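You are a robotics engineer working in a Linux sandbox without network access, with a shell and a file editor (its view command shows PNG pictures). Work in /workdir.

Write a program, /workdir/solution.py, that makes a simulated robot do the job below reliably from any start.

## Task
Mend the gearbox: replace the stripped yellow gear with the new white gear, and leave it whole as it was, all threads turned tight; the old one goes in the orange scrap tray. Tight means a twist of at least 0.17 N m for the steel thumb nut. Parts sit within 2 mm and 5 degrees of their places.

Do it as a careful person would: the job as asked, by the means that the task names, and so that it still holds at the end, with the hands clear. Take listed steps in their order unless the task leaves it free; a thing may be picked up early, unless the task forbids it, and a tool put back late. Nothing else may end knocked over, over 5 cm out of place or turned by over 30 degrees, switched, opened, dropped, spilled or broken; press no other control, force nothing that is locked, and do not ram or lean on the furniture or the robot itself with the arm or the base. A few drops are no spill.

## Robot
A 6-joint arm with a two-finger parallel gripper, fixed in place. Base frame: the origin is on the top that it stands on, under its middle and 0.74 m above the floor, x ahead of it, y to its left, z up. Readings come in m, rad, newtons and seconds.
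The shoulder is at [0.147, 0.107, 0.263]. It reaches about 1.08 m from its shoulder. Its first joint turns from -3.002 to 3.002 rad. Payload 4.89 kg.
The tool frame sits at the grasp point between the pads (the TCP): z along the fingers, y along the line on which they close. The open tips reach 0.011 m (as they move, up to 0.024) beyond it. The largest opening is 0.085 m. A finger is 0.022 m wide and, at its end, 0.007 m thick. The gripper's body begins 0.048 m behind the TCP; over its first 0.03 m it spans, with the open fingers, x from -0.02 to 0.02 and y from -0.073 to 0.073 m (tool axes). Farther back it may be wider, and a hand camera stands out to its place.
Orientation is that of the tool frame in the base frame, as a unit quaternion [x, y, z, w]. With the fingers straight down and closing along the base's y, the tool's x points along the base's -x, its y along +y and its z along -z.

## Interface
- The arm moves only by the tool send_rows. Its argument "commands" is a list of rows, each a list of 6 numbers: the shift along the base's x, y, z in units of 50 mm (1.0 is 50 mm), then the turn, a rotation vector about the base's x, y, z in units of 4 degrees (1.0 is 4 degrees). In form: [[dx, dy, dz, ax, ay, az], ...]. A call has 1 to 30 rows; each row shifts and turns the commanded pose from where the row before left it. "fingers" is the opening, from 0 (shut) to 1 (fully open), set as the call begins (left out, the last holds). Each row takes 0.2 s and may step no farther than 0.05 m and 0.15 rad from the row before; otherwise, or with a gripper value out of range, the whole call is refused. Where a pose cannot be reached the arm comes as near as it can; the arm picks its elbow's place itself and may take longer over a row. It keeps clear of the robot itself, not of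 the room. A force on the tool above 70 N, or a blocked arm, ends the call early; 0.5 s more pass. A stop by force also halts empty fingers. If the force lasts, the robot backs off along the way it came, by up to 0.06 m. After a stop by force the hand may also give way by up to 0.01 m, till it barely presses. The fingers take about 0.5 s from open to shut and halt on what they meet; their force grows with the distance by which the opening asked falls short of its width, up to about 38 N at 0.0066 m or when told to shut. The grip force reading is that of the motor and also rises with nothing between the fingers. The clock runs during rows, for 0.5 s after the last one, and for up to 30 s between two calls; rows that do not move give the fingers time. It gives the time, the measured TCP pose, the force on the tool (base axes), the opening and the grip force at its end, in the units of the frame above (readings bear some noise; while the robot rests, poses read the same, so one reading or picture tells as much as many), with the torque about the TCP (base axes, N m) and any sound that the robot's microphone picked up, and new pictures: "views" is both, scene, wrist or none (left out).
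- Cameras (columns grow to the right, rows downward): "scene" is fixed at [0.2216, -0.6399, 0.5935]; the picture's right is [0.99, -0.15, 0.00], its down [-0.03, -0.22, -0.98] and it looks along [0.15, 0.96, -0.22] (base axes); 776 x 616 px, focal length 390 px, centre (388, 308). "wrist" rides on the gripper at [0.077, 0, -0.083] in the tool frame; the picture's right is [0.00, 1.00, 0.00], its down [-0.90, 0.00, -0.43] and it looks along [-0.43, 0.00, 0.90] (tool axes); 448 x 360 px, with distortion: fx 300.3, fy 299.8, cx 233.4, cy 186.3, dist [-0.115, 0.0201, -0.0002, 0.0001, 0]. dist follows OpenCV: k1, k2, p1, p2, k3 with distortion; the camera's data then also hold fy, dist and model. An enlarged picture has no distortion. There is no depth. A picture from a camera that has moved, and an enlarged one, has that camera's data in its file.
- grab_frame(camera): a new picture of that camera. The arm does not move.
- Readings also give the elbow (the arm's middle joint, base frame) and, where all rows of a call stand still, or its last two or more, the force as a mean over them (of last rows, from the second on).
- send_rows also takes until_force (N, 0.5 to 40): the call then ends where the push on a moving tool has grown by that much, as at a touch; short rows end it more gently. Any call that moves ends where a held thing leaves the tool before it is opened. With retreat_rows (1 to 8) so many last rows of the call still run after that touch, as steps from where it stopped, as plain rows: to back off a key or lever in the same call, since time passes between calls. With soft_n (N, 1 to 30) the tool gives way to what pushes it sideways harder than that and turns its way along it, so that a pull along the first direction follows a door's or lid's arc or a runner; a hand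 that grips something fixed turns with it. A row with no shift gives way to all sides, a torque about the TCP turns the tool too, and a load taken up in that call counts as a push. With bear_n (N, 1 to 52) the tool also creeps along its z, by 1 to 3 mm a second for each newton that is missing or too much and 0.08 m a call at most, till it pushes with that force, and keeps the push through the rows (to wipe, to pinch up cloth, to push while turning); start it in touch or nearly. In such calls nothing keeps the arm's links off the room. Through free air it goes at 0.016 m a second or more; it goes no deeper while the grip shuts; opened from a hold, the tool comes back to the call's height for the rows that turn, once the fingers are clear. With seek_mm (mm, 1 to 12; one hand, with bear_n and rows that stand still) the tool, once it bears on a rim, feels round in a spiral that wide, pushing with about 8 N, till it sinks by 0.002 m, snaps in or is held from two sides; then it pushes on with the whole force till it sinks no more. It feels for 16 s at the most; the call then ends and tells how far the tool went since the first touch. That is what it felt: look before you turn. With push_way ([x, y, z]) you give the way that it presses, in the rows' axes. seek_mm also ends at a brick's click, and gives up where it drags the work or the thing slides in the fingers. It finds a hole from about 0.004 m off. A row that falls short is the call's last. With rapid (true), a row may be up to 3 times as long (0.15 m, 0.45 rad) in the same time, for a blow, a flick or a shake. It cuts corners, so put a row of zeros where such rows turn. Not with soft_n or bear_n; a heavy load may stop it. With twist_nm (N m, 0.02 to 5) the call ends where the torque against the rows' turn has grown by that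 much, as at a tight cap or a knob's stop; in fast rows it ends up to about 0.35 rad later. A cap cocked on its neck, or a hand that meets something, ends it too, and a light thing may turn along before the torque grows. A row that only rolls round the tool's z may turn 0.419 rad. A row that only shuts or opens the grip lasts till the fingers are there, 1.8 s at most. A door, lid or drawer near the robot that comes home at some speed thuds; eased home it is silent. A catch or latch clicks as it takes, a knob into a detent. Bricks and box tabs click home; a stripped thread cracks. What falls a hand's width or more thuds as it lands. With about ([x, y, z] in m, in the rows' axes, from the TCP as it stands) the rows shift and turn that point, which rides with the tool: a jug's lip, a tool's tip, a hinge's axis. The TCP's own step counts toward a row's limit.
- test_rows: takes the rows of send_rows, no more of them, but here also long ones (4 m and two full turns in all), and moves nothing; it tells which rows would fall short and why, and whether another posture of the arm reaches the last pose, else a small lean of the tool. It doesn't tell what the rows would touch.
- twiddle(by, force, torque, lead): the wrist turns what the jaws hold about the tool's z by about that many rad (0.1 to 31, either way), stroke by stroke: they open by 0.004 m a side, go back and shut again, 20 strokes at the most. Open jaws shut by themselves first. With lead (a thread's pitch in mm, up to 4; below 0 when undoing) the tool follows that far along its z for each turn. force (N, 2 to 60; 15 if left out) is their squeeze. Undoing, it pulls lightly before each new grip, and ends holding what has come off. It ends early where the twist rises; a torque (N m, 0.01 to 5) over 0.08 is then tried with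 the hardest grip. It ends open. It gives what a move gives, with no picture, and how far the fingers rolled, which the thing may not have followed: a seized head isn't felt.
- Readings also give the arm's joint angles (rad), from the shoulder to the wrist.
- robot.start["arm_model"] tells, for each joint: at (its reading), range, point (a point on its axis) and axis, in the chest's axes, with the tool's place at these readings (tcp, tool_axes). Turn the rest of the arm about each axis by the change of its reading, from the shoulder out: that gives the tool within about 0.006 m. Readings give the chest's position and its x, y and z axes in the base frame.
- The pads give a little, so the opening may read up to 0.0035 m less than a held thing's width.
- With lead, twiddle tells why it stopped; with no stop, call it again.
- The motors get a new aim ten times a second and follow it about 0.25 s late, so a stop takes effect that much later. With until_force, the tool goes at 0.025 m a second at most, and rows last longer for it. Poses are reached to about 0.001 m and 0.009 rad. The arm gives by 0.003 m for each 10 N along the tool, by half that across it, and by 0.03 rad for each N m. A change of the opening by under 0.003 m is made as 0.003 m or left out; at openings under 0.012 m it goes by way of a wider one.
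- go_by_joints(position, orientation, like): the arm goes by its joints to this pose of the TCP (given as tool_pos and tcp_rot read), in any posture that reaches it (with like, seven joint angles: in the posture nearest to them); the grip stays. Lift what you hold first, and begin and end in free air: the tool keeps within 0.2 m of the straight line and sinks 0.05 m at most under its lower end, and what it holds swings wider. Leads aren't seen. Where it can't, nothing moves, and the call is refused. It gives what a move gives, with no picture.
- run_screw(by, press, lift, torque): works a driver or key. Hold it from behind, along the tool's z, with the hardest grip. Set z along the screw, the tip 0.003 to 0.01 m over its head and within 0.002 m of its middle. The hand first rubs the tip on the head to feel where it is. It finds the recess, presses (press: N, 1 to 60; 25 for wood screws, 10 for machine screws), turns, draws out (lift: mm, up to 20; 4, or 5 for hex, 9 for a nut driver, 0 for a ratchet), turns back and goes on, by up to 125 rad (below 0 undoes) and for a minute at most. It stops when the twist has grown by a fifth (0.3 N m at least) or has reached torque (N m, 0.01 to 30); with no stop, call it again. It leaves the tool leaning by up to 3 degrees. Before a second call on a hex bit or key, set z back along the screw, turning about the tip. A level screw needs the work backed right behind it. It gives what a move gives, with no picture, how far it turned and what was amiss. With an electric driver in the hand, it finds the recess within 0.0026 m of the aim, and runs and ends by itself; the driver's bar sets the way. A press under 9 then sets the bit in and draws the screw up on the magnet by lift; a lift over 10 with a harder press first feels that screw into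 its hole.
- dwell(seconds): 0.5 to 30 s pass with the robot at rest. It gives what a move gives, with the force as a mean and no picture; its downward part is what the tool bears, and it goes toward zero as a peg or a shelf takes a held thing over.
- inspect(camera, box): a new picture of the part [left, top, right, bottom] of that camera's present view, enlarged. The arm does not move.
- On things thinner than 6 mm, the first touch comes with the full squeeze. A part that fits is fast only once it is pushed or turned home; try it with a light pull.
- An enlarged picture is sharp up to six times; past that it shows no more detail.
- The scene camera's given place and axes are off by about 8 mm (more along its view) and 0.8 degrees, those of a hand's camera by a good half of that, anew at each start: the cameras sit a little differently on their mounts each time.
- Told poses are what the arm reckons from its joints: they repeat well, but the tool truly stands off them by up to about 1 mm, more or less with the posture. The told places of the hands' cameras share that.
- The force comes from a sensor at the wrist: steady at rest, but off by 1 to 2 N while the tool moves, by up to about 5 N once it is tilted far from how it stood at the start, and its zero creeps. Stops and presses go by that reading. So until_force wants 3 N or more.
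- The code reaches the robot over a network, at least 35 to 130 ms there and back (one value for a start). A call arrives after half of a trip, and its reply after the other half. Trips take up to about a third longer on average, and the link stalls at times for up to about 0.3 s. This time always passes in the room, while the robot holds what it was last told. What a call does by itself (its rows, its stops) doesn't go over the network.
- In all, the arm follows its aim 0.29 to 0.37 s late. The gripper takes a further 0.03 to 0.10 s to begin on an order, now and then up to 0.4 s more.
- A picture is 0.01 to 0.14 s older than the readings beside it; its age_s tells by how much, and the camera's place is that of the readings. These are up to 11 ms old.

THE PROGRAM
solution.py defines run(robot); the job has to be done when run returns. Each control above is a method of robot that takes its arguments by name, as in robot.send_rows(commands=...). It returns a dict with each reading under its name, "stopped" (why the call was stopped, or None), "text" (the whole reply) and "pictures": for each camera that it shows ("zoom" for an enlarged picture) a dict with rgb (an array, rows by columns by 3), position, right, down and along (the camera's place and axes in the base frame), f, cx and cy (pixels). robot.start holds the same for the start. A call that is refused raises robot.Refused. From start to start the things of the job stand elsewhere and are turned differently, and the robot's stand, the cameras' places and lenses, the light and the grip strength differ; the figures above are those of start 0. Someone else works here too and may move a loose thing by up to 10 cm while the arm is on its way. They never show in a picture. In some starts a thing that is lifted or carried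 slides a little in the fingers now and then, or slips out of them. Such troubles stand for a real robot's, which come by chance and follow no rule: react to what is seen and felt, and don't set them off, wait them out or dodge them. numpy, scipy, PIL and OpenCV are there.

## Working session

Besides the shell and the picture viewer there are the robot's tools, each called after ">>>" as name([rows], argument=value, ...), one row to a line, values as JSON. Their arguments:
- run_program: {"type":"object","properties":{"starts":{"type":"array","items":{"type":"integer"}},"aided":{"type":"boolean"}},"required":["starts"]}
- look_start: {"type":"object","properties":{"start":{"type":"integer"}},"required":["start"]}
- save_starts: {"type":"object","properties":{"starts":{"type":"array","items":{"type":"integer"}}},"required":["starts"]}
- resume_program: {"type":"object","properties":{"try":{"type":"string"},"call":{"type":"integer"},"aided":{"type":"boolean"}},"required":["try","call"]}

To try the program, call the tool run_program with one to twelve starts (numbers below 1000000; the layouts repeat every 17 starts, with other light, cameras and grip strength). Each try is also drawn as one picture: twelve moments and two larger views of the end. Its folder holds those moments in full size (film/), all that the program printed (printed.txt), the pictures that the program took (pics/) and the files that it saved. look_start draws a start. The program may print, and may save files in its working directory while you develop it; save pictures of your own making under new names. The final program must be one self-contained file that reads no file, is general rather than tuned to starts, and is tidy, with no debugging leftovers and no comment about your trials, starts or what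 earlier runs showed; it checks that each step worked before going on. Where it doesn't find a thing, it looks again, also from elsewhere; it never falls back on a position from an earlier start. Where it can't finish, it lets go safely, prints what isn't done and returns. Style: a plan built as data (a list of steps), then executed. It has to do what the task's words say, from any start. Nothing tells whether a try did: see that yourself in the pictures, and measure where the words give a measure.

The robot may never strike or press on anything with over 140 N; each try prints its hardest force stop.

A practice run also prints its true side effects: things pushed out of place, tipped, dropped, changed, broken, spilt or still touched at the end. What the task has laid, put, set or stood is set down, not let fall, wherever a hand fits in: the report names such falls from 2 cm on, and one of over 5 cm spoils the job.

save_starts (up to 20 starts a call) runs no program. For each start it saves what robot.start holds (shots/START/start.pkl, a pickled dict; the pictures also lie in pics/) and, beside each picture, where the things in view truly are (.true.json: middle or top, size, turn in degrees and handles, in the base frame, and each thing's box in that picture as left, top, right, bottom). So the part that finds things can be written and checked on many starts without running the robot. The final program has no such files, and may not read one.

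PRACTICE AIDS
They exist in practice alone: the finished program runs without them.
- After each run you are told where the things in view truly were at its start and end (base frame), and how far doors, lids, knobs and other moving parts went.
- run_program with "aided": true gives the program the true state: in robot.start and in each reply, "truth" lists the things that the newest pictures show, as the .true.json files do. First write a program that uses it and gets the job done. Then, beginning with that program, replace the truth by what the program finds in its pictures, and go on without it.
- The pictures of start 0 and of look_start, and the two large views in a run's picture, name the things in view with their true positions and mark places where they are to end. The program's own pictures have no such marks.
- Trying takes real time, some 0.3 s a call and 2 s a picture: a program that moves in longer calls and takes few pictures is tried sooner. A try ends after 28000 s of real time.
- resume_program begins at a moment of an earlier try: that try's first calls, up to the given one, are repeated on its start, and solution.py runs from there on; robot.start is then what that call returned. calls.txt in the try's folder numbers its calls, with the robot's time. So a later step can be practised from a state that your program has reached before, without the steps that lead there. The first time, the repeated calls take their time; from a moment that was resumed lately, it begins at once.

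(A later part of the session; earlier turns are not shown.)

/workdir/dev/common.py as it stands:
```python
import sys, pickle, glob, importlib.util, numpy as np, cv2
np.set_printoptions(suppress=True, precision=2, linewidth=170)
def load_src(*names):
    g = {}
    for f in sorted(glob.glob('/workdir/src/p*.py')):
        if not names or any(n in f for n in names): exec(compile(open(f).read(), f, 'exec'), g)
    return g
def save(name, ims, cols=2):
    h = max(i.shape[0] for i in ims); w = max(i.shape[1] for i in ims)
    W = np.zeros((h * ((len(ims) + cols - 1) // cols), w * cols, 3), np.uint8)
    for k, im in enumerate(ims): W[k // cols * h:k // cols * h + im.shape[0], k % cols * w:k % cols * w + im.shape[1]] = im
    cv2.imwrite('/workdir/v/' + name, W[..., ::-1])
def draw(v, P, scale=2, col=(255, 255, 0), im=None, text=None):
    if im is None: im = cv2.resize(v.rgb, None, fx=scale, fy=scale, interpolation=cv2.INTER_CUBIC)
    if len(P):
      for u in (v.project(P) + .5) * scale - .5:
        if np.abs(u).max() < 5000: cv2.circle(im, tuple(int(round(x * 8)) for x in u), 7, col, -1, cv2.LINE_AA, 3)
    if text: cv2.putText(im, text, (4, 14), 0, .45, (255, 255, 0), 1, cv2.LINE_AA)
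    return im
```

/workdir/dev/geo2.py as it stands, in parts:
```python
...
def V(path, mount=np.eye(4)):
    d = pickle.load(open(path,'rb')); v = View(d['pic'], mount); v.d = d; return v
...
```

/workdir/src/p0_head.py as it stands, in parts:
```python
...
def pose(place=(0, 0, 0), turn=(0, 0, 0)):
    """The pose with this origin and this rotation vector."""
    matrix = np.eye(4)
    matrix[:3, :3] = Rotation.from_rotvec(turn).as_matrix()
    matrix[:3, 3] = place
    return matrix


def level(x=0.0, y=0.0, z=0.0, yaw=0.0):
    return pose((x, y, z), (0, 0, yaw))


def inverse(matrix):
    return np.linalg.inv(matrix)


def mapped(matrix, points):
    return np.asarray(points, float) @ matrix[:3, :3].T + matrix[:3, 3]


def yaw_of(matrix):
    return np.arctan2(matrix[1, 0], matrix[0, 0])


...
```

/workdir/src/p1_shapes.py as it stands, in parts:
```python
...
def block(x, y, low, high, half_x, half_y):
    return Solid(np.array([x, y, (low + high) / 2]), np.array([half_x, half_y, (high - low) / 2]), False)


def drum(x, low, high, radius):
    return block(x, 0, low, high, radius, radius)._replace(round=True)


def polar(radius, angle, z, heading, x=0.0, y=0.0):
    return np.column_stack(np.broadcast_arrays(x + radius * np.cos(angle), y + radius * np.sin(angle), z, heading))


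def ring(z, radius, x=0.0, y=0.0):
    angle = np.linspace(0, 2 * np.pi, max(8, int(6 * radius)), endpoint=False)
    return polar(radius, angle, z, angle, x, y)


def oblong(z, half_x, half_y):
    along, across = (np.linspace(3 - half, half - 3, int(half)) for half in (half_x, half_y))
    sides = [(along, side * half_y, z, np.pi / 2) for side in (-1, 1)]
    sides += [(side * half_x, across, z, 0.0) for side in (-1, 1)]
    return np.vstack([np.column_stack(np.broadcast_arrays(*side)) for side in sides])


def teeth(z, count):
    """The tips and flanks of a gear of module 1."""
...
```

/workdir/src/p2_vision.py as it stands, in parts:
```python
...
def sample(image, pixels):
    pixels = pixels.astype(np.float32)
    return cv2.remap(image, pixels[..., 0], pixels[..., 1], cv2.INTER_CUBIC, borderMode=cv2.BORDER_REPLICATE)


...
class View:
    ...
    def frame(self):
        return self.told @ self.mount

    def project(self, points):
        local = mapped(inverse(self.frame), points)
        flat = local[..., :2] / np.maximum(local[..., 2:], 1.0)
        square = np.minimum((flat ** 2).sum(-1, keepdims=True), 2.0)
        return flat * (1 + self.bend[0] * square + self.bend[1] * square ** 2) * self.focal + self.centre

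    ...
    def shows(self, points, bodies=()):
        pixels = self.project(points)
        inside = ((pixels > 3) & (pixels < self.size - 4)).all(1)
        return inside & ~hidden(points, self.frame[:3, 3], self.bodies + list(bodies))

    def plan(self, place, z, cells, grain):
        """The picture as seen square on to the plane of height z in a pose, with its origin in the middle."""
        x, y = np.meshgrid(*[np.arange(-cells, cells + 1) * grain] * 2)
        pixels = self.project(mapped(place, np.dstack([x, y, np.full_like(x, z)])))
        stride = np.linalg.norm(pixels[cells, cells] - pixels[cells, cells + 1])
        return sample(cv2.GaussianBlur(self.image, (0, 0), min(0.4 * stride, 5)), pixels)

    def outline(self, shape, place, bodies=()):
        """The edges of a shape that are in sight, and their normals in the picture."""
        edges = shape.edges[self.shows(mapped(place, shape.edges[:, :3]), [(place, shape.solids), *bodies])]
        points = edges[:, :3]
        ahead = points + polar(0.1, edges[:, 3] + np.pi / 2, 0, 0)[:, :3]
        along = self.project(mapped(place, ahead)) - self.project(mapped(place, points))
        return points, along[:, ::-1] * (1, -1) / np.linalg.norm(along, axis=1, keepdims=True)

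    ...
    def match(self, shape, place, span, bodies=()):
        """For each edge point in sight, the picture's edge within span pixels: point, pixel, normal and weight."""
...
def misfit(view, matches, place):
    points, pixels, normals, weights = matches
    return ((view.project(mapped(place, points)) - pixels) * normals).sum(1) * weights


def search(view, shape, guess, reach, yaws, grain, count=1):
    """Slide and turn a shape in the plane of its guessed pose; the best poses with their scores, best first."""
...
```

View /workdir/v/a.png

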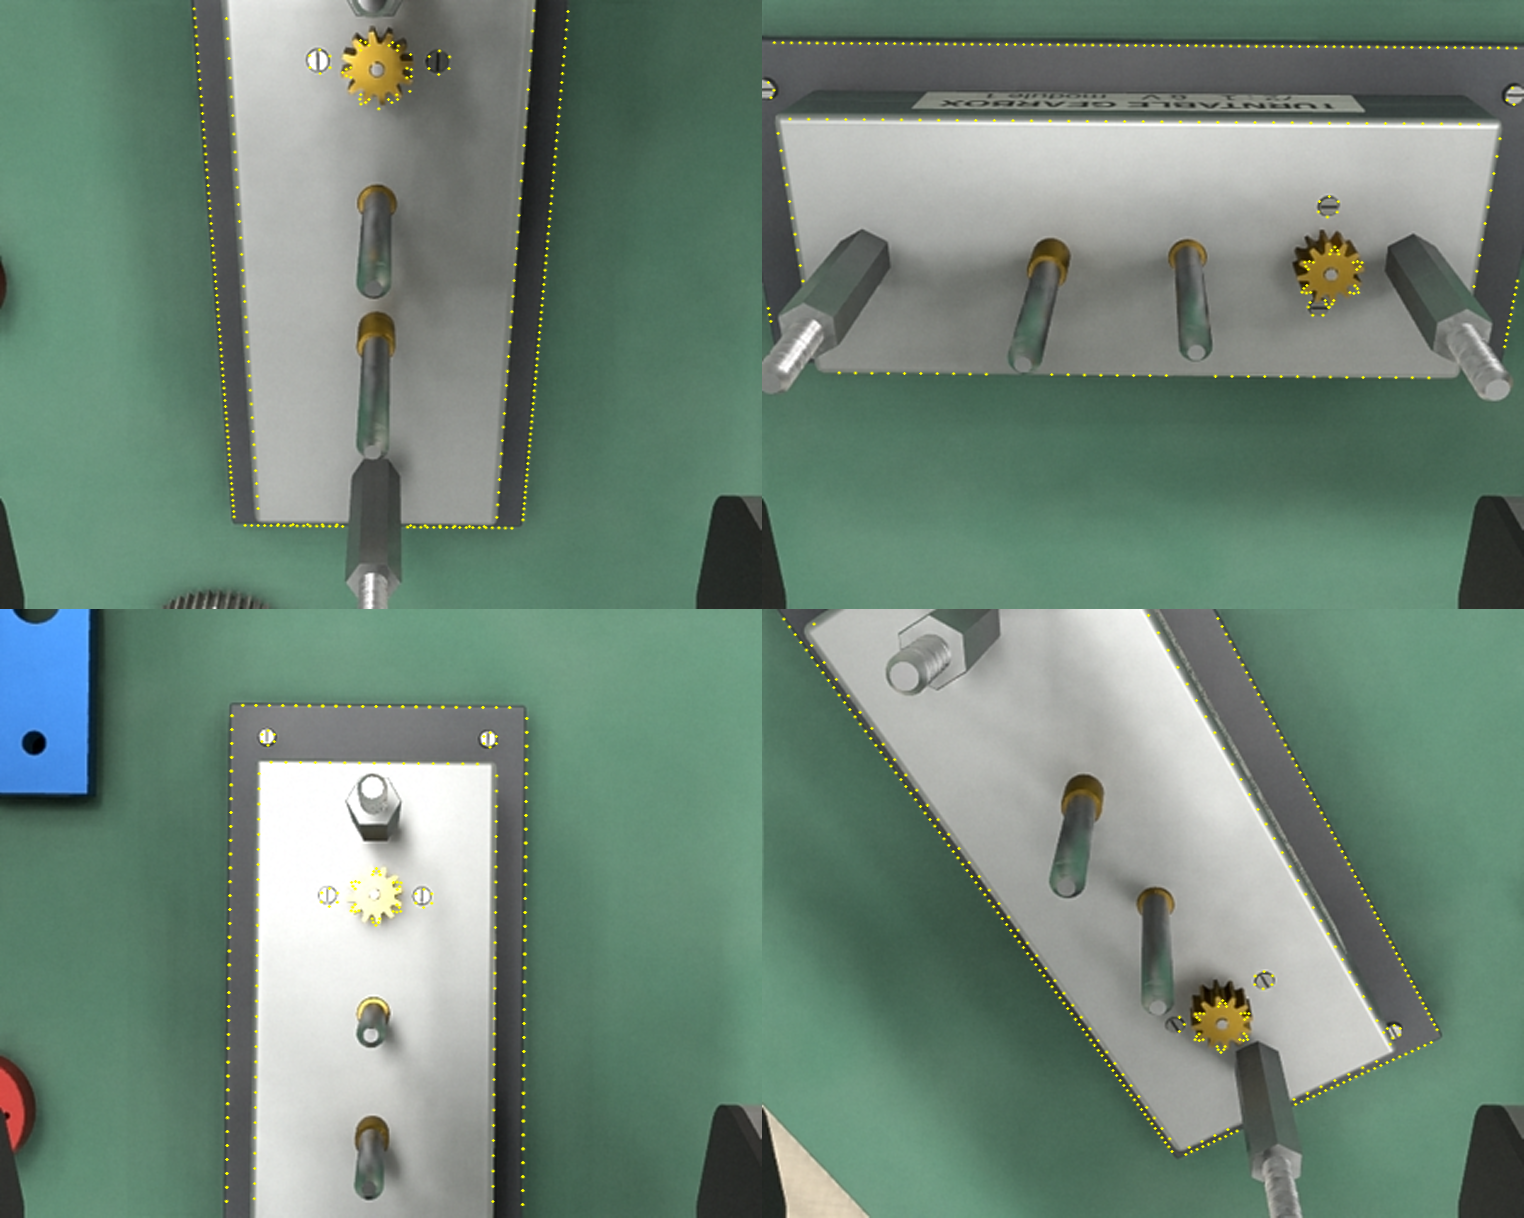

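```bash
cd /workdir/dev; cat > geo4.py <<'EOF'
from geo2 import *
def ob(z,a,b,a0,b0):
    e = oblong(z,a0,b0); e[:,0]*=a/a0; e[:,1]*=b/b0; return e
def rg(z,r,x,y,r0=2.5):
    e = ring(z,r0); e[:,:2]*=r/r0; e[:,0]+=x; e[:,1]+=y; return e
def housing(g):
    E = [rg(g['sz'], g['sr'], s*g['sx'], t*g['sy']) for s in (1,-1) for t in (1,-1)]
    E += [rg(g['mz'], g['mr'], g['mx'], t*g['my']) for t in (1,-1)]
    E += [rg(g['az'], g['ar'], g['ax'], 0), rg(g['Bz'], g['ar'], g['ax']+30, 0), rg(97, g['ur'], -60, 0), rg(97, g['ur'], 60, 0), rg(g['tz'], g['tr'], g['mx'], 0)]
    S = [block(0,0,8,38,76,30), drum(-11,40,80,3.5), drum(19,40,82,4), drum(-60,40,78,6.5), drum(60,40,78,6.5), drum(-60,40,94,3.5), drum(60,40,94,3.5), drum(-41,40,48,6)]
    return Shape(np.vstack(E), S, np.pi)
g0 = dict(sx=87,sy=31.5,sz=14,sr=2.1,mz=38,mr=2.3,mx=-41,my=12,tz=50,tr=1.3,az=84,Bz=86,ar=1.5,ax=-11,ur=1.8)
keys=list(g0)
vs = [V(f'../runs/006_start0/bare{k}{z}.pkl') for k in range(6) for z in ('','z')]
H0 = level(544,95,0,0)
def setx(x):
    M = pose(x[:3], np.radians(x[3:6]))
    for v in vs: v.mount = M
    return H0 @ level(*x[6:9], np.radians(x[9]))
x = np.r_[[3.42,-3.59,3.68,-0.15,-0.28,-0.01,0.27,1.24,-1,-0.46], [g0[k] for k in keys]]
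gp = x[10:].copy()
for it, span in enumerate((5,4,4,3,3,2,2,1.5,1.5)):
    H = setx(x); sh = housing(dict(zip(keys,x[10:])))
    M = [v.match(sh, H, span) for v in vs]
    idx = [np.where(v.shows(mapped(H, sh.edges[:,:3]), [(H, sh.solids)]))[0] for v in vs]
    def res(x):
        H = setx(x); E = housing(dict(zip(keys,x[10:]))).edges[:,:3]
        w = np.array([(5 if it<3 and k[1]=='r' else .3) for k in keys])
        return np.r_[np.concatenate([misfit(v,(E[i],)+m[1:],H) for v,m,i in zip(vs,M,idx)]), (x[10:]-gp)*w]
    s = least_squares(res, x, loss='cauchy', f_scale=span/4, max_nfev=12); x = s.x
    print(span, x[:10], np.median(np.abs(s.fun)))
print({k: round(float(a),2) for k,a in zip(keys,x[10:])})
H = setx(x); sh = housing(dict(zip(keys,x[10:])))
pickle.dump((vs[0].mount,H), open('mount006.pkl','wb'))
save('a.png', [draw(v, mapped(H, v.outline(sh,H)[0][::2]), 1.7, (255,0,0)) for v in (vs[1],vs[3],vs[9],vs[11])], 2)
EOF
time python geo4.py
```

```text
5 [ 3.23 -1.97  3.88  0.08 -0.21 -0.09  0.2   1.06 -0.46 -0.38] 0.4760887167219763
4 [ 3.34 -1.71  4.    0.1  -0.23 -0.11  0.25  1.03 -0.15 -0.36] 0.3644118279366655
4 [ 3.39 -1.66  4.06  0.1  -0.25 -0.12  0.27  1.03 -0.08 -0.36] 0.3633617887678884
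3 [ 3.36 -1.56  4.05  0.13 -0.24 -0.12  0.28  1.03 -0.01 -0.35] 0.29770231922853285
3 [ 3.37 -1.54  4.04  0.13 -0.24 -0.11  0.28  1.02  0.   -0.37] 0.3013147508144535
2 [ 3.3  -1.47  3.97  0.15 -0.23 -0.1   0.28  1.02  0.08 -0.38] 0.25049583940469966
2 [ 3.27 -1.43  3.96  0.16 -0.22 -0.1   0.29  1.01  0.1  -0.38] 0.24274240883374598
1.5 [ 3.24 -1.4   3.95  0.17 -0.21 -0.1   0.29  1.02  0.12 -0.38] 0.23390335194306916
1.5 [ 3.23 -1.38  3.94  0.18 -0.21 -0.1   0.29  1.01  0.14 -0.39] 0.23502395432423925
{'sx': 86.23, 'sy': 31.06, 'sz': 16.25, 'sr': 2.01, 'mz': 39.61, 'mr': 2.36, 'mx': -41.09, 'my': 11.95, 'tz': 49.47, 'tr': 1.13, 'az': 84.91, 'Bz': 89.86, 'ar': 1.52, 'ax': -10.93, 'ur': 2.02}
real	0m7.423s
user	0m7.001s
sys	0m0.253s
```

View /workdir/v/a.png

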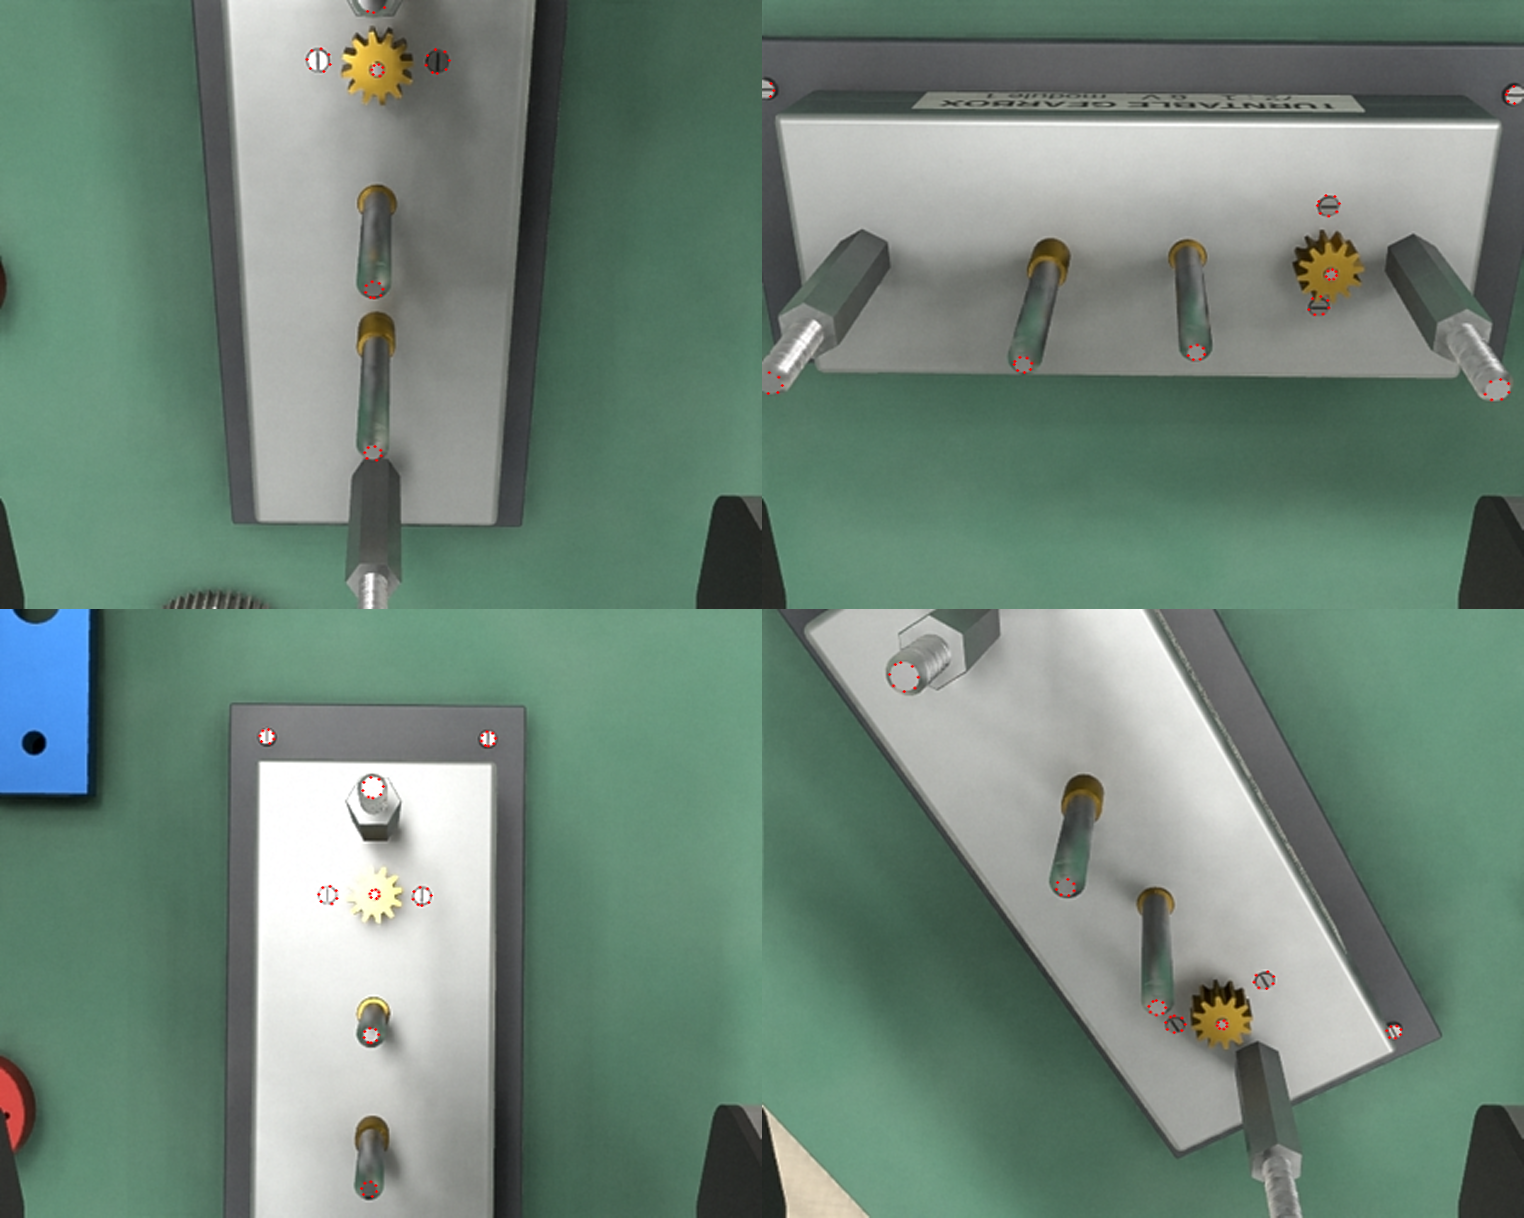

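```bash
cd /workdir/dev; cat > geo5.py <<'EOF'
from geo2 import *
M,H = pickle.load(open('mount006.pkl','rb'))
vs = [V(f'../runs/006_start0/bare{k}{z}.pkl', M) for k in range(6) for z in ('','z')]
S = [block(0,0,8,14,95,41), block(0,0,8,38,75,29), drum(-11,40,85,3.5), drum(19,40,90,4), drum(-60,40,78,6.5), drum(60,40,78,6.5), drum(-60,40,97,3.5), drum(60,40,97,3.5)]
for nm,z,a,b in (('box',39,76,30),('plate',15,96,42)):
  out=[]
  for ax in (0,1):
    for sg in (1,-1):
      for i,v in enumerate(vs):
        if i%2==0 and i not in (0,8): continue
        t = np.linspace(-.85,.85,60)*(b if ax==0 else a); s = np.arange(-5,5.01,.1)
        e = (a if ax==0 else b)
        def P(o): 
            p = np.c_[0*t+sg*(e+o), t, 0*t+z] if ax==0 else np.c_[t,0*t+sg*(e+o),0*t+z]
            return mapped(H,p)
        ok = v.shows(P(0),[(H,S)]) & v.shows(P(3)) & v.shows(P(-3))
        if ok.sum()<10: continue
        pr = np.array([sample(v.image, v.project(P(o)[ok])[None])[0].mean(0) for o in s])
        g = np.linalg.norm(np.gradient(pr,axis=0),axis=1)
        pk = [(round(s[k],1), round(float(g[k])*10)) for k in range(1,len(s)-1) if g[k]>g[k-1] and g[k]>=g[k+1] and g[k]>.25*g.max()]
        eye = mapped(inverse(H), v.frame[:3,3]); slope = (sg*eye[ax]-e)/(eye[2]-z)
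        out.append((ax, slope, i, [(float(p),q) for p,q in pk]))
  for o in sorted(out): print(nm, 'xy'[o[0]], 'slope %.2f'%o[1], o[2], o[3])
EOF
python geo5.py
```

```text
box x slope -0.80 1 [(-1.0, 123), (-0.1, 36)]
box x slope -0.80 0 [(-1.1, 67)]
box x slope -0.75 11 [(-0.6, 136), (1.5, 49)]
box x slope -0.46 8 [(-0.8, 68)]
box x slope -0.42 5 [(-1.0, 245)]
box x slope -0.41 3 [(-1.3, 91), (-0.2, 136)]
box x slope -0.39 3 [(-0.3, 138)]
box x slope -0.38 5 [(-1.4, 103), (-0.2, 111)]
box x slope -0.18 9 [(-0.8, 246)]
box x slope -0.18 8 [(-1.0, 136)]
box x slope -0.00 0 [(-0.8, 154), (-0.3, 128), (0.2, 69)]
box y slope -1.23 7 [(0.4, 72)]
box y slope -0.56 3 [(0.7, 111)]
box y slope -0.56 5 [(-0.5, 153)]
box y slope -0.38 11 [(-0.4, 61), (0.8, 175), (2.3, 49)]
box y slope -0.17 1 [(-0.3, 129), (0.8, 84)]
box y slope -0.17 0 [(-0.1, 95)]
box y slope -0.15 0 [(0.9, 91)]
box y slope -0.15 1 [(0.8, 184)]
box y slope -0.14 8 [(-0.2, 118)]
box y slope -0.14 9 [(-0.3, 201)]
box y slope -0.12 9 [(-0.7, 122), (0.8, 161)]
box y slope -0.12 8 [(-0.6, 58), (0.9, 74)]
box y slope 0.06 11 [(-1.1, 61), (-0.1, 220), (1.5, 84), (2.4, 89)]
box y slope 0.24 5 [(-0.5, 64), (1.2, 149)]
box y slope 0.25 3 [(-1.2, 102), (-0.3, 221), (0.8, 98), (2.1, 141), (2.8, 81), (3.8, 64)]
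plate x slope -0.80 1 [(-2.0, 101), (-0.9, 31)]
plate x slope -0.80 0 [(-2.2, 55)]
plate x slope -0.76 11 [(-3.0, 105), (-0.4, 42)]
plate x slope -0.50 8 [(-1.9, 3), (-0.2, 13), (1.7, 3), (2.7, 5), (3.6, 5), (4.6, 5)]
plate x slope -0.24 9 [(-0.7, 84), (0.2, 53)]
plate x slope -0.24 8 [(-0.9, 18), (0.6, 16)]
plate x slope -0.10 0 [(-0.5, 38), (0.5, 28)]
plate y slope -0.56 3 [(2.4, 98)]
plate y slope -0.55 5 [(0.8, 135)]
plate y slope -0.40 11 [(-3.3, 58), (-1.9, 146), (-0.2, 47)]
plate y slope -0.21 1 [(-0.9, 38), (-0.1, 60)]
plate y slope -0.21 0 [(-1.2, 13), (-0.0, 23)]
plate y slope -0.19 0 [(-0.2, 21)]
plate y slope -0.19 1 [(-1.1, 13), (-0.3, 41)]
plate y slope -0.17 8 [(-1.4, 12), (-0.0, 12), (1.6, 3)]
plate y slope -0.17 9 [(-0.9, 56), (-0.0, 43)]
plate y slope -0.15 9 [(-1.0, 42), (-0.1, 38), (1.9, 11)]
plate y slope -0.15 8 [(-1.4, 5), (-0.1, 19), (0.1, 19)]
plate y slope 0.00 11 [(-0.6, 86), (0.1, 49)]
plate y slope 0.16 5 [(-0.4, 61), (0.4, 37), (1.0, 46), (2.5, 33)]
plate y slope 0.16 3 [(-0.5, 102), (0.7, 74)]
```

```bash
cd /workdir/dev; cat > geo6.py <<'EOF'
from geo2 import *
M,H = pickle.load(open('mount006.pkl','rb'))
def tool(v):
    T = np.eye(4); T[:3,:3] = Rotation.from_quat(v.d['quat']).as_matrix(); T[:3,3] = v.d['pos']*1e3; return T
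ims=[]
for nm,x,zb,ns in (('yellow',-11,41,(48,12)),('black',19,50,(46,14)),('alu',-11,59,(44,16)),('steel',19,68,(40,))):
    v = V(f'../runs/006_start0/{nm}0z.pkl', M)
    for n0,dz in zip(ns,(9,18)):
      res=[]
      for n in range(n0-2,n0+5):
        for z in np.arange(dz-2,dz+1.1,1):
          sh = Shape(teeth(z,n),[],0)
          s,p = search(v, sh, H@level(x,0,zb), 2, np.arange(8)/8*2*np.pi/n, .2)[0]
          res.append((round(s,2),n,float(z),mapped(inverse(H),p[:3,3])-[x,0,zb], round(float(np.degrees(yaw_of(inverse(H)@p))),1)))
      res.sort(key=lambda r:-r[0]); print(nm, *res[:4], sep='\n   ')
    ims.append(v.plan(H@level(x,0,zb), 9, 200, .14).clip(0,255).astype(np.uint8))
    ims.append(v.plan(H@level(x,0,zb), 18, 200, .07).clip(0,255).astype(np.uint8))
save('a.png', ims, 4)
EOF
python geo6.py
```

```text
yellow
   (0.59, 48, 7.0, array([ 0.2, -0.2,  0. ]), 2.8)
   (0.58, 48, 8.0, array([-0.4, -0.2,  0. ]), 2.8)
   (0.56, 48, 9.0, array([-0.6, -0.2,  0. ]), 2.8)
   (0.54, 48, 10.0, array([-1.2, -0.2,  0. ]), 2.8)
yellow
   (0.61, 14, 16.0, array([0.6, 0. , 0. ]), 9.6)
   (0.61, 14, 17.0, array([0.2, 0. , 0. ]), 9.6)
   (0.6, 14, 18.0, array([-0.2,  0. ,  0. ]), 9.6)
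   (0.59, 14, 19.0, array([-0.6,  0.2,  0. ]), 9.6)
black
   (0.64, 46, 7.0, array([ 0.2, -0.2,  0. ]), 2.0)
   (0.63, 46, 8.0, array([-0.2, -0.2,  0. ]), 2.0)
   (0.6, 46, 9.0, array([-0.6, -0.2,  0. ]), 2.0)
   (0.55, 46, 10.0, array([-1. , -0.2,  0. ]), 2.0)
black
   (0.53, 15, 17.0, array([-0.2, -0.2,  0. ]), 21.0)
   (0.52, 15, 19.0, array([-1.2, -0.2,  0. ]), 21.0)
   (0.51, 15, 16.0, array([ 0.2, -0.2,  0. ]), 21.0)
   (0.51, 15, 18.0, array([-0.6, -0.2,  0. ]), 21.0)
alu
   (0.85, 44, 8.0, array([ 0. , -0.2,  0. ]), 3.1)
   (0.82, 44, 7.0, array([ 0.4, -0.2,  0. ]), 3.1)
   (0.82, 44, 9.0, array([-0.4, -0.2,  0. ]), 2.0)
   (0.77, 44, 10.0, array([-1. , -0.2,  0. ]), 2.0)
alu
   (0.5, 20, 16.0, array([ 1. , -0.4,  0. ]), 4.5)
   (0.5, 20, 17.0, array([ 0.4, -0.4,  0. ]), 4.5)
   (0.49, 20, 18.0, array([0., 0., 0.]), 6.8)
   (0.49, 20, 19.0, array([-0.4,  0. ,  0. ]), 6.8)
steel
   (0.68, 40, 8.0, array([-0.2, -0.2,  0. ]), 3.4)
   (0.67, 40, 7.0, array([ 0.2, -0.2,  0. ]), 3.4)
   (0.63, 40, 9.0, array([-0.6, -0.2,  0. ]), 3.4)
   (0.58, 40, 10.0, array([-1.2, -0.2,  0. ]), 3.4)
```

View /workdir/v/a.png

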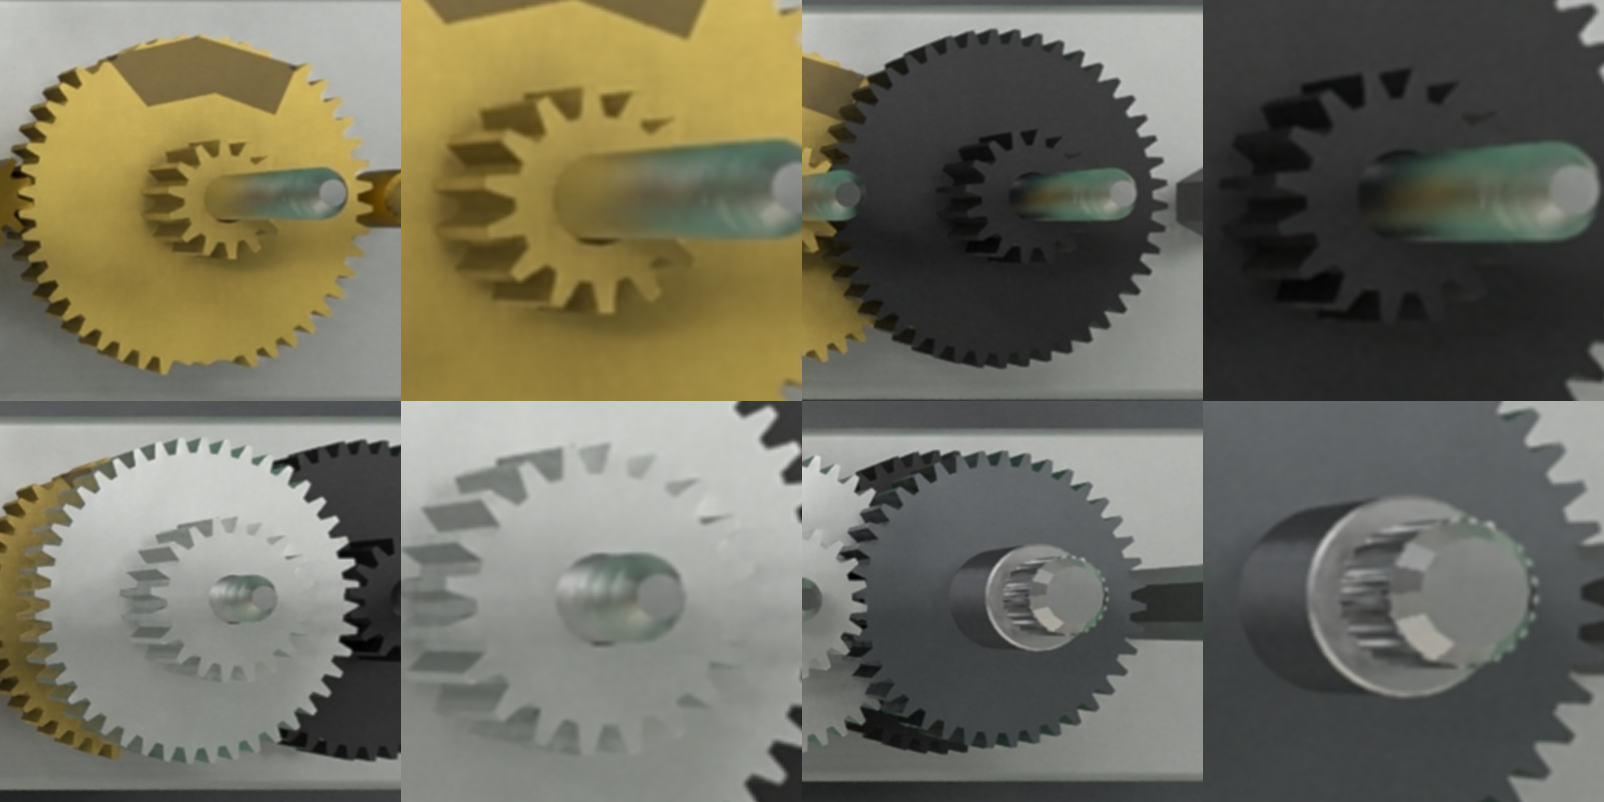

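```bash
cd /workdir/dev; cat > geo7.py <<'EOF'
from geo2 import *
M,H = pickle.load(open('mount006.pkl','rb'))
def tool(v):
    T = np.eye(4); T[:3,:3] = Rotation.from_quat(v.d['quat']).as_matrix(); T[:3,3] = v.d['pos']*1e3; return T
ims=[]
def radial(v, P, z, r0, r1):
    rs = np.arange(r0,r1,.05); a = np.linspace(0,2*np.pi,360,endpoint=False)
    pr = np.array([sample(v.image, v.project(mapped(P, polar(r,a,z,0)[:,:3]))[None])[0] for r in rs])
    g = np.linalg.norm(np.gradient(pr,axis=0),axis=2).mean(1)
    f = np.abs(np.fft.rfft(pr.mean(2),axis=1))[:,10:60]
    k = np.unravel_index(f.argmax(), f.shape)
    return [(round(float(rs[k]),2), round(float(g[k]),1)) for k in range(1,len(rs)-1) if g[k]>g[k-1] and g[k]>=g[k+1] and g[k]>.4*g.max()], 'n', k[1]+10, 'at', rs[k[0]]
v = V('../runs/006_start0/nut0_handz.pkl', M); T = tool(v); print(T[:3,3], v.d['w'], [t for t in v.d['truth'] if 'nut' in t['name']])
for nm in ('nut0','nut1'):
  v = V(f'../runs/006_start0/{nm}_handz.pkl', M); T = tool(v)
  t = min([t for t in v.d['truth'] if 'nut' in t['name']], key=lambda t: np.linalg.norm(np.array(t['centre'])*1e3-T[:3,3]))
  P = level(*T[:2,3], t['foot_top_z'][0]*1e3)
  sh = Shape(ring(14,3.2),[],0); P = search(v, sh, P, 3, [0], .2)[0][1]; P = fit([v], sh, P)
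  print(P[:3,3]-T[:3,3], radial(v,P,14,2,5), radial(v,P,14,9,14))
  ims.append(v.plan(P, 14, 200, .07).clip(0,255).astype(np.uint8))
v = V('../runs/006_start0/steel0z.pkl', M); P = H@level(19,0,68)
for z in (17,18,19,20): print(z, radial(v,P,z,5.5,9))
print(radial(v,P,27,2,5))
ims.append(v.plan(P, 18, 200, .07).clip(0,255).astype(np.uint8))
v = V('../runs/006_start0/cover0.pkl', M); P = H@level(0,0,78)
for x in (-60,-11,19,60): print(x, radial(v,P@level(x),8,2,9))
ims.append(v.plan(P, 8, 200, .4).clip(0,255).astype(np.uint8))
save('a.png', ims, 4)
EOF
python geo7.py
```

```text
[501.5 -41.  150.1] 0.0236 [{'name': 'steel thumb nut', 'centre': [0.501, -0.041, 0.133], 'size': [0.024, 0.024, 0.014], 'yaw': 0.0, 'tilt': 0, 'foot_top_z': [0.126, 0.14]}, {'name': 'steel thumb nut', 'centre': [0.604, 0.095, 0.093], 'size': [0.024, 0.024, 0.014], 'yaw': 0.0, 'tilt': 0, 'foot_top_z': [0.086, 0.1]}]
[ -0.15   0.64 -24.1 ] ([(3.4, 14.1)], 'n', np.int64(16), 'at', np.float64(3.349999999999995)) ([(11.7, 3.5), (12.35, 3.3), (13.0, 2.1), (13.55, 1.7), (13.75, 1.6)], 'n', np.int64(28), 'at', np.float64(11.950000000000042))
[ -0.12   0.48 -27.2 ] ([(3.35, 14.2)], 'n', np.int64(22), 'at', np.float64(3.1999999999999957)) ([(11.6, 4.1), (12.35, 3.6), (13.05, 2.0), (13.2, 1.9), (13.4, 1.8)], 'n', np.int64(28), 'at', np.float64(11.900000000000041))
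17 ([(5.8, 3.6), (6.3, 7.4)], 'n', np.int64(12), 'at', np.float64(6.949999999999995))
18 ([(6.2, 3.8), (6.65, 9.0), (7.15, 5.2)], 'n', np.int64(10), 'at', np.float64(8.899999999999988))
19 ([(6.95, 6.8), (7.35, 6.2)], 'n', np.int64(16), 'at', np.float64(7.699999999999992))
20 ([(6.5, 3.2), (7.0, 4.8), (7.4, 6.2), (7.75, 6.0)], 'n', np.int64(10), 'at', np.float64(6.149999999999998))
([(3.35, 3.6), (3.75, 3.2), (4.05, 3.5), (4.6, 2.0)], 'n', np.int64(10), 'at', np.float64(4.89999999999999))
-60 ([(3.0, 4.0), (3.7, 3.5)], 'n', np.int64(11), 'at', np.float64(2.899999999999997))
-11 ([(2.3, 2.4), (3.45, 4.1)], 'n', np.int64(14), 'at', np.float64(4.0999999999999925))
19 ([(2.7, 1.1), (3.65, 1.6), (3.75, 1.6), (4.1, 1.4), (4.25, 1.4), (4.9, 1.6), (5.45, 1.8), (6.7, 2.4), (6.85, 2.4), (7.35, 2.1)], 'n', np.int64(10), 'at', np.float64(4.499999999999991))
60 ([(2.25, 2.9), (2.4, 2.9), (2.9, 2.9), (3.45, 2.3), (3.9, 2.0)], 'n', np.int64(10), 'at', np.float64(5.399999999999988))
```

View /workdir/v/a.png

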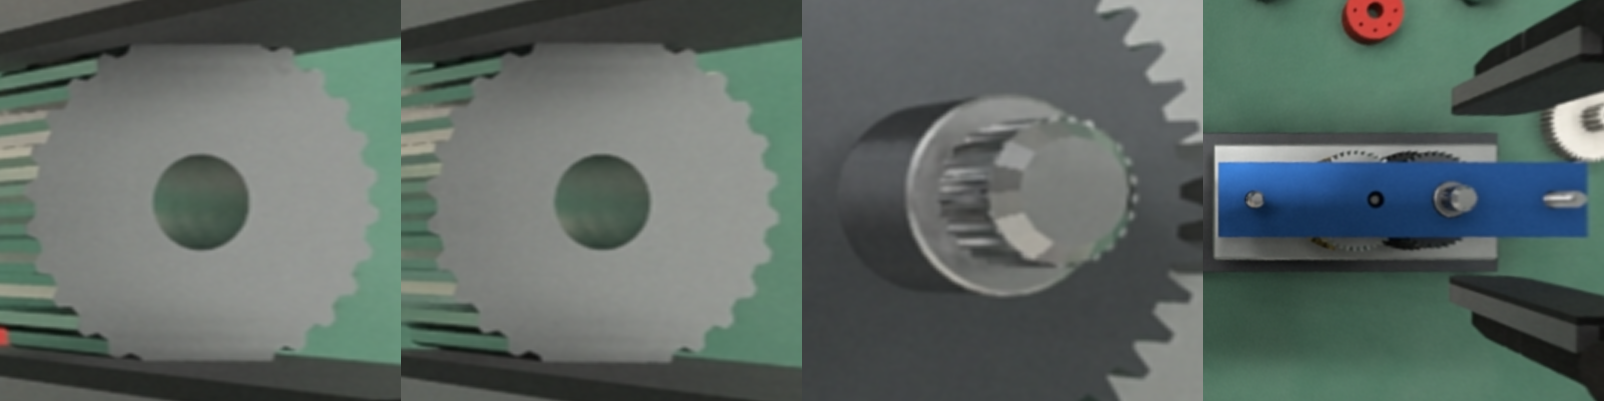

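```bash
cd /workdir; grep -A3 TRIAL runs/009_start6/printed.txt | cut -c1-200 | grep -v '^--' | sed -n '1,64p'; python - <<'EOF'
import pickle
d = pickle.load(open('shots/0/start.pkl','rb')); print({k:(v if k not in('pictures','arm_model','text','truth') else '...') for k,v in d.items()}); print({k:v for k,v in d['pictures']['wrist'].items() if k!='rgb'})
EOF
```

```text
TRIAL white 0 0 0
 hover t=296.6 p [534.8  95.8 110.3] r [ 0.11  0.11 -0.34] F [-1.0, 0.0, 0.3] M [0.01, -0.12, 0.02] w 0.0472 ff 40.5 stop  []
 in t=300.1 p [534.6  95.5  99.9] r [-0.11  0.23 -0.34] F [-2.41, -2.88, 1.16] M [-0.1, -0.05, 0.03] w 0.0472 ff 39.9 stop  []
 home 63.2 t=305.1 p [534.6  95.5  62.8] r [ 0.11  0.11 -0.46] F [-1.0, -1.2, 0.6] M [0.04, -0.09, 0.0] w 0.0472 ff 39.2 stop stopped in row 21: the force on the tool changed by as much as was asked; 
TRIAL white 0 0 2
 hover t=310.5 p [534.2  95.9 110.4] r [0.11 0.11 2.29] F [-1.0, 0.3, 0.3] M [-0.05, -0.13, 0.02] w 0.0472 ff 39.8 stop  []
 in t=314.0 p [534.4  95.4  99.6] r [0.11 0.11 2.29] F [-0.33, 0.02, -0.34] M [-0.05, -0.02, -0.01] w 0.0472 ff 39.5 stop  []
 home 63.2 t=319.0 p [534.6  95.5  63. ] r [0.11 0.11 2.29] F [-0.1, -0.4, 1.4] M [0.05, -0.04, 0.01] w 0.0472 ff 39.5 stop stopped in row 21: the force on the tool changed by as much as was asked; th
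TRIAL white 0 0 4
 hover t=324.4 p [533.6  94.8 110.6] r [-0.11 -0.34  3.78] F [-0.5, 0.4, 0.2] M [-0.06, -0.07, 0.01] w 0.0472 ff 40.2 stop  []
 in t=327.9 p [533.9  95.3 100.1] r [-0.11 -0.34  3.78] F [0.3, 0.22, 0.08] M [-0.01, -0.08, -0.01] w 0.0472 ff 39.9 stop  []
 home 63.2 t=332.9 p [533.9  95.4  63.2] r [-0.11 -0.34  3.78] F [0.1, 0.3, 1.1] M [-0.04, -0.07, 0.0] w 0.0472 ff 39.7 stop stopped in row 21: the force on the tool changed by as much as was asked; t
TRIAL white 0 0 6
 hover t=338.4 p [533.3  95.4 109.5] r [0.23 0.23 5.96] F [-0.1, 0.3, -0.4] M [-0.05, -0.01, 0.02] w 0.0472 ff 39.8 stop  []
 in t=341.8 p [534.1  94.9  98.6] r [0.23 0.11 5.96] F [0.52, 2.61, 0.46] M [0.05, -0.08, 0.0] w 0.0472 ff 39.8 stop  []
 home 63.2 t=346.7 p [534.1  95.   63.1] r [0.23 0.23 5.96] F [-0.9, 0.6, 0.7] M [0.0, -0.18, 0.03] w 0.0472 ff 39.9 stop stopped in row 21: the force on the tool changed by as much as was asked; the 
TRIAL white 0 0.001 0
 hover t=352.1 p [532.8  95.7 110.5] r [0.11 0.11 0.46] F [-0.6, -0.1, -0.4] M [0.02, -0.09, 0.01] w 0.0472 ff 39.9 stop  []
 in t=355.6 p [534.1  95.5 100.6] r [ 0.   -0.11  0.34] F [2.03, -1.13, 1.51] M [0.02, -0.16, 0.01] w 0.0472 ff 39.2 stop  []
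 home 63.2 t=360.8 p [533.9  95.4  63. ] r [0.11 0.11 0.34] F [0.4, -0.2, 1.1] M [-0.03, -0.09, 0.02] w 0.0472 ff 40.3 stop stopped in row 21: the force on the tool changed by as much as was asked; th
TRIAL white 0 -0.001 0
 hover t=366.2 p [533.3  94.4 110.5] r [ 0.   -0.34 -0.11] F [-0.5, 1.0, 0.2] M [-0.15, -0.08, 0.02] w 0.0472 ff 39.6 stop  []
 in t=369.7 p [533.8  94.9 100.4] r [-0.23 -0.34 -0.11] F [0.83, 3.95, 2.14] M [0.03, -0.07, 0.01] w 0.0472 ff 40.0 stop  []
 home 63.2 t=374.7 p [533.8  95.   63. ] r [-0.34 -0.34 -0.11] F [-0.5, 1.6, 2.1] M [-0.1, -0.08, 0.0] w 0.0472 ff 40.0 stop stopped in row 21: the force on the tool changed by as much as was asked; t
TRIAL white 0 0.002 0
 hover t=380.1 p [533.9  96.8 110.1] r [-0.23  0.23 -0.11] F [-0.6, 0.2, 0.6] M [-0.03, -0.08, 0.0] w 0.0472 ff 39.7 stop  []
 in t=383.6 p [534.1  95.5 100.4] r [-0.34  0.11 -0.11] F [0.47, -3.77, 1.21] M [-0.14, -0.08, 0.02] w 0.0472 ff 39.4 stop  []
 home 63.2 t=388.6 p [534.1  95.4  62.7] r [ 0.11  0.11 -0.11] F [-1.1, -1.8, 0.9] M [0.05, -0.18, 0.01] w 0.0472 ff 39.2 stop stopped in row 21: the force on the tool changed by as much as was asked;
TRIAL white 0 -0.002 0
 hover t=394.1 p [534.   93.5 110.5] r [ 0.11  0.11 -0.11] F [-1.2, -0.1, 0.2] M [0.02, -0.18, 0.0] w 0.0472 ff 39.2 stop  []
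 in t=396.8 p [533.7  94.9 103.5] r [ 0.23  0.11 -0.11] F [0.9, 3.3, -1.0] M [0.01, -0.01, -0.01] w 0.0472 ff 39.5 stop stopped in row 11: the force on the tool changed by as much as was asked; the co
TRIAL white 0.001 0 0
 hover t=400.7 p [535.2  94.2 111. ] r [-0.34  0.23  0.23] F [-0.3, 0.1, 0.2] M [-0.03, -0.04, 0.01] w 0.0472 ff 39.6 stop  []
 in t=403.4 p [534.5  95.  104.3] r [-0.23  0.23  0.23] F [-1.8, 1.1, 1.0] M [0.0, -0.16, -0.01] w 0.0472 ff 39.1 stop stopped in row 11: the force on the tool changed by as much as was asked; the com
TRIAL white -0.001 0 0
 hover t=407.3 p [533.8  93.9 110.3] r [ 0.   -0.23 -0.11] F [-0.5, 0.3, 0.6] M [-0.05, -0.06, -0.01] w 0.0472 ff 39.9 stop  []
 in t=410.0 p [534.   94.5 103.8] r [ 0.34 -0.34 -0.11] F [-0.3, 1.4, -0.5] M [0.04, -0.02, -0.01] w 0.0472 ff 40.2 stop stopped in row 11: the force on the tool changed by as much as was asked; the c
TRIAL white 0.002 0 0
 hover t=413.8 p [535.6  94.  110.2] r [-0.34 -0.23 -0.11] F [-0.9, 0.2, -0.3] M [-0.02, -0.12, 0.03] w 0.0472 ff 39.6 stop  []
 in t=416.7 p [534.5  95.2 104.2] r [-0.34 -0.11 -0.11] F [-1.6, 0.7, 0.2] M [-0.01, 0.01, 0.01] w 0.0472 ff 38.9 stop stopped in row 11: the force on the tool changed by as much as was asked; the com
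TRIAL white -0.002 0 0
 hover t=420.5 p [532.8  94.5 110.3] r [-0.11  0.34 -0.11] F [-1.2, 0.5, 0.6] M [-0.1, -0.18, 0.0] w 0.0472 ff 39.4 stop  []
 in t=423.3 p [534.   94.8 104.1] r [ 0.    0.23 -0.11] F [1.4, 2.9, -0.1] M [0.05, -0.18, -0.01] w 0.0472 ff 39.7 stop stopped in row 11: the force on the tool changed by as much as was asked; the co
TRIAL white 0 0 0
 hover t=427.2 p [532.   94.3 109.3] r [-0.11  0.23  0.34] F [-1.1, -0.1, 0.1] M [0.01, -0.15, 0.0] w 0.0472 ff 39.4 stop  []
 in t=430.0 p [533.6  94.9 103.7] r [ 0.23 -0.34  0.34] F [3.6, 2.3, -0.6] M [0.0, -0.13, -0.03] w 0.0472 ff 39.6 stop stopped in row 11: the force on the tool changed by as much as was asked; the com
{'name': 'new white gear', 'centre': [0.534, 0.095, 0.05], 'size': [0.047, 0.047, 0.018], 'yaw': -33.0, 'tilt': 0, 'foot_top_z': [0.041, 0.059]}
TRIAL black 0 0 3
 hover t=448.4 p [559.5  95.  112.4] r [-0.23  0.34  2.86] F [-0.5, 0.0, 1.0] M [0.01, -0.19, 0.01] w 0.0452 ff 39.7 stop  []
 in t=450.1 p [560.   95.  111.4] r [-0.23  0.23  2.86] F [2.4, -0.3, 1.2] M [0.05, -0.23, -0.01] w 0.0452 ff 39.3 stop stopped in row 6: the force on the tool changed by as much as was asked; the com
TRIAL black 0 0 6
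 hover t=453.7 p [560.2  94.3 112.3] r [-0.23  0.23  5.84] F [-0.7, 0.0, 0.6] M [0.01, -0.1, -0.01] w 0.0452 ff 39.7 stop  []
 in t=457.2 p [561.   95.  101.6] r [-0.11  0.11  5.96] F [2.8, 0.11, 1.38] M [0.0, -0.17, 0.0] w 0.0452 ff 40.2 stop  []
 home 72.5 t=461.4 p [561.  95.  73.] r [-0.11  0.23  5.96] F [1.1, -0.3, 1.3] M [0.06, -0.03, 0.0] w 0.0452 ff 39.5 stop stopped in row 17: the force on the tool changed by as much as was asked; the 
TRIAL black 0 0 0
 hover t=466.5 p [560.1  94.9 112.7] r [ 0.11 -0.23  0.34] F [-0.8, 0.3, 0.1] M [-0.04, -0.11, 0.01] w 0.0452 ff 39.9 stop  []
 in t=469.9 p [560.8  94.8 102.6] r [ 0.23 -0.34  0.34] F [0.93, 2.75, 0.93] M [-0.05, -0.11, 0.0] w 0.0452 ff 39.8 stop  []
 home 72.5 t=474.1 p [560.7  94.9  73.2] r [ 0.11 -0.23  0.34] F [-0.2, 0.5, 1.3] M [-0.07, 0.03, -0.02] w 0.0452 ff 39.8 stop stopped in row 17: the force on the tool changed by as much as was asked;
TRIAL alu 0 0 0
 hover t=491.5 p [532.7  94.7 110.8] r [-0.23  0.23 -0.23] F [-0.6, 0.0, -0.1] M [0.0, -0.07, -0.01] w 0.0432 ff 40.0 stop  []
 in t=495.0 p [532.8  94.8 100.7] r [ 0.    0.23 -0.23] F [-0.71, 3.19, 1.23] M [0.05, -0.13, 0.0] w 0.0432 ff 39.7 stop  []
 home 81.8 t=498.2 p [532.8  95.   81.6] r [-0.23  0.34 -0.23] F [-1.5, 0.6, 0.9] M [0.03, -0.18, -0.01] w 0.0432 ff 40.0 stop stopped in row 12: the force on the tool changed by as much as was asked;
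TRIAL steel 0 0 3
 hover t=515.4 p [561.6  93.9 113.7] r [ 0.23 -0.34  2.86] F [-0.8, 0.3, -0.6] M [-0.05, -0.11, 0.01] w 0.0392 ff 39.5 stop  []
{'stopped': None, 'text': '...', 'clock': 0.0, 'tool_pos': [0.441, -0.1369, 0.3286], 'tcp_rot': [0.001, 1.0, 0.001, 0.0], 'force': [0.0, 0.0, 0.0], 'moment': [0.0, 0.0, 0.0], 'gripper_width': 0.0852, 'finger_force': 0.0, 'joint angles': [-0.682, -0.225, 0.0, 2.072, 1.845, 1.569, -0.681], 'elbow': [-0.0089, 0.065, 0.677], 'chest position': [0.0001, -0.0001, 0.263], 'chest axes': [[1.0, 0.0, 0.0], [0.0, 1.0, 0.0], [0.0, 0.0, 1.0]], 'pictures': '...', 'arm_model': '...'}
{'position': array([ 0.3645, -0.1362,  0.4117]), 'right': array([0.001 , 1.    , 0.0015]), 'down': array([ 0.903 , -0.0016,  0.4296]), 'along': array([ 0.4296,  0.001 , -0.903 ]), 'f': 300.3, 'cx': 233.4, 'cy': 186.3, 'fy': 299.8, 'dist': array([-1.15e-01,  2.01e-02, -2.00e-04,  1.00e-04,  0.00e+00]), 'model': 'radial', 'age_s': 0.038}
```

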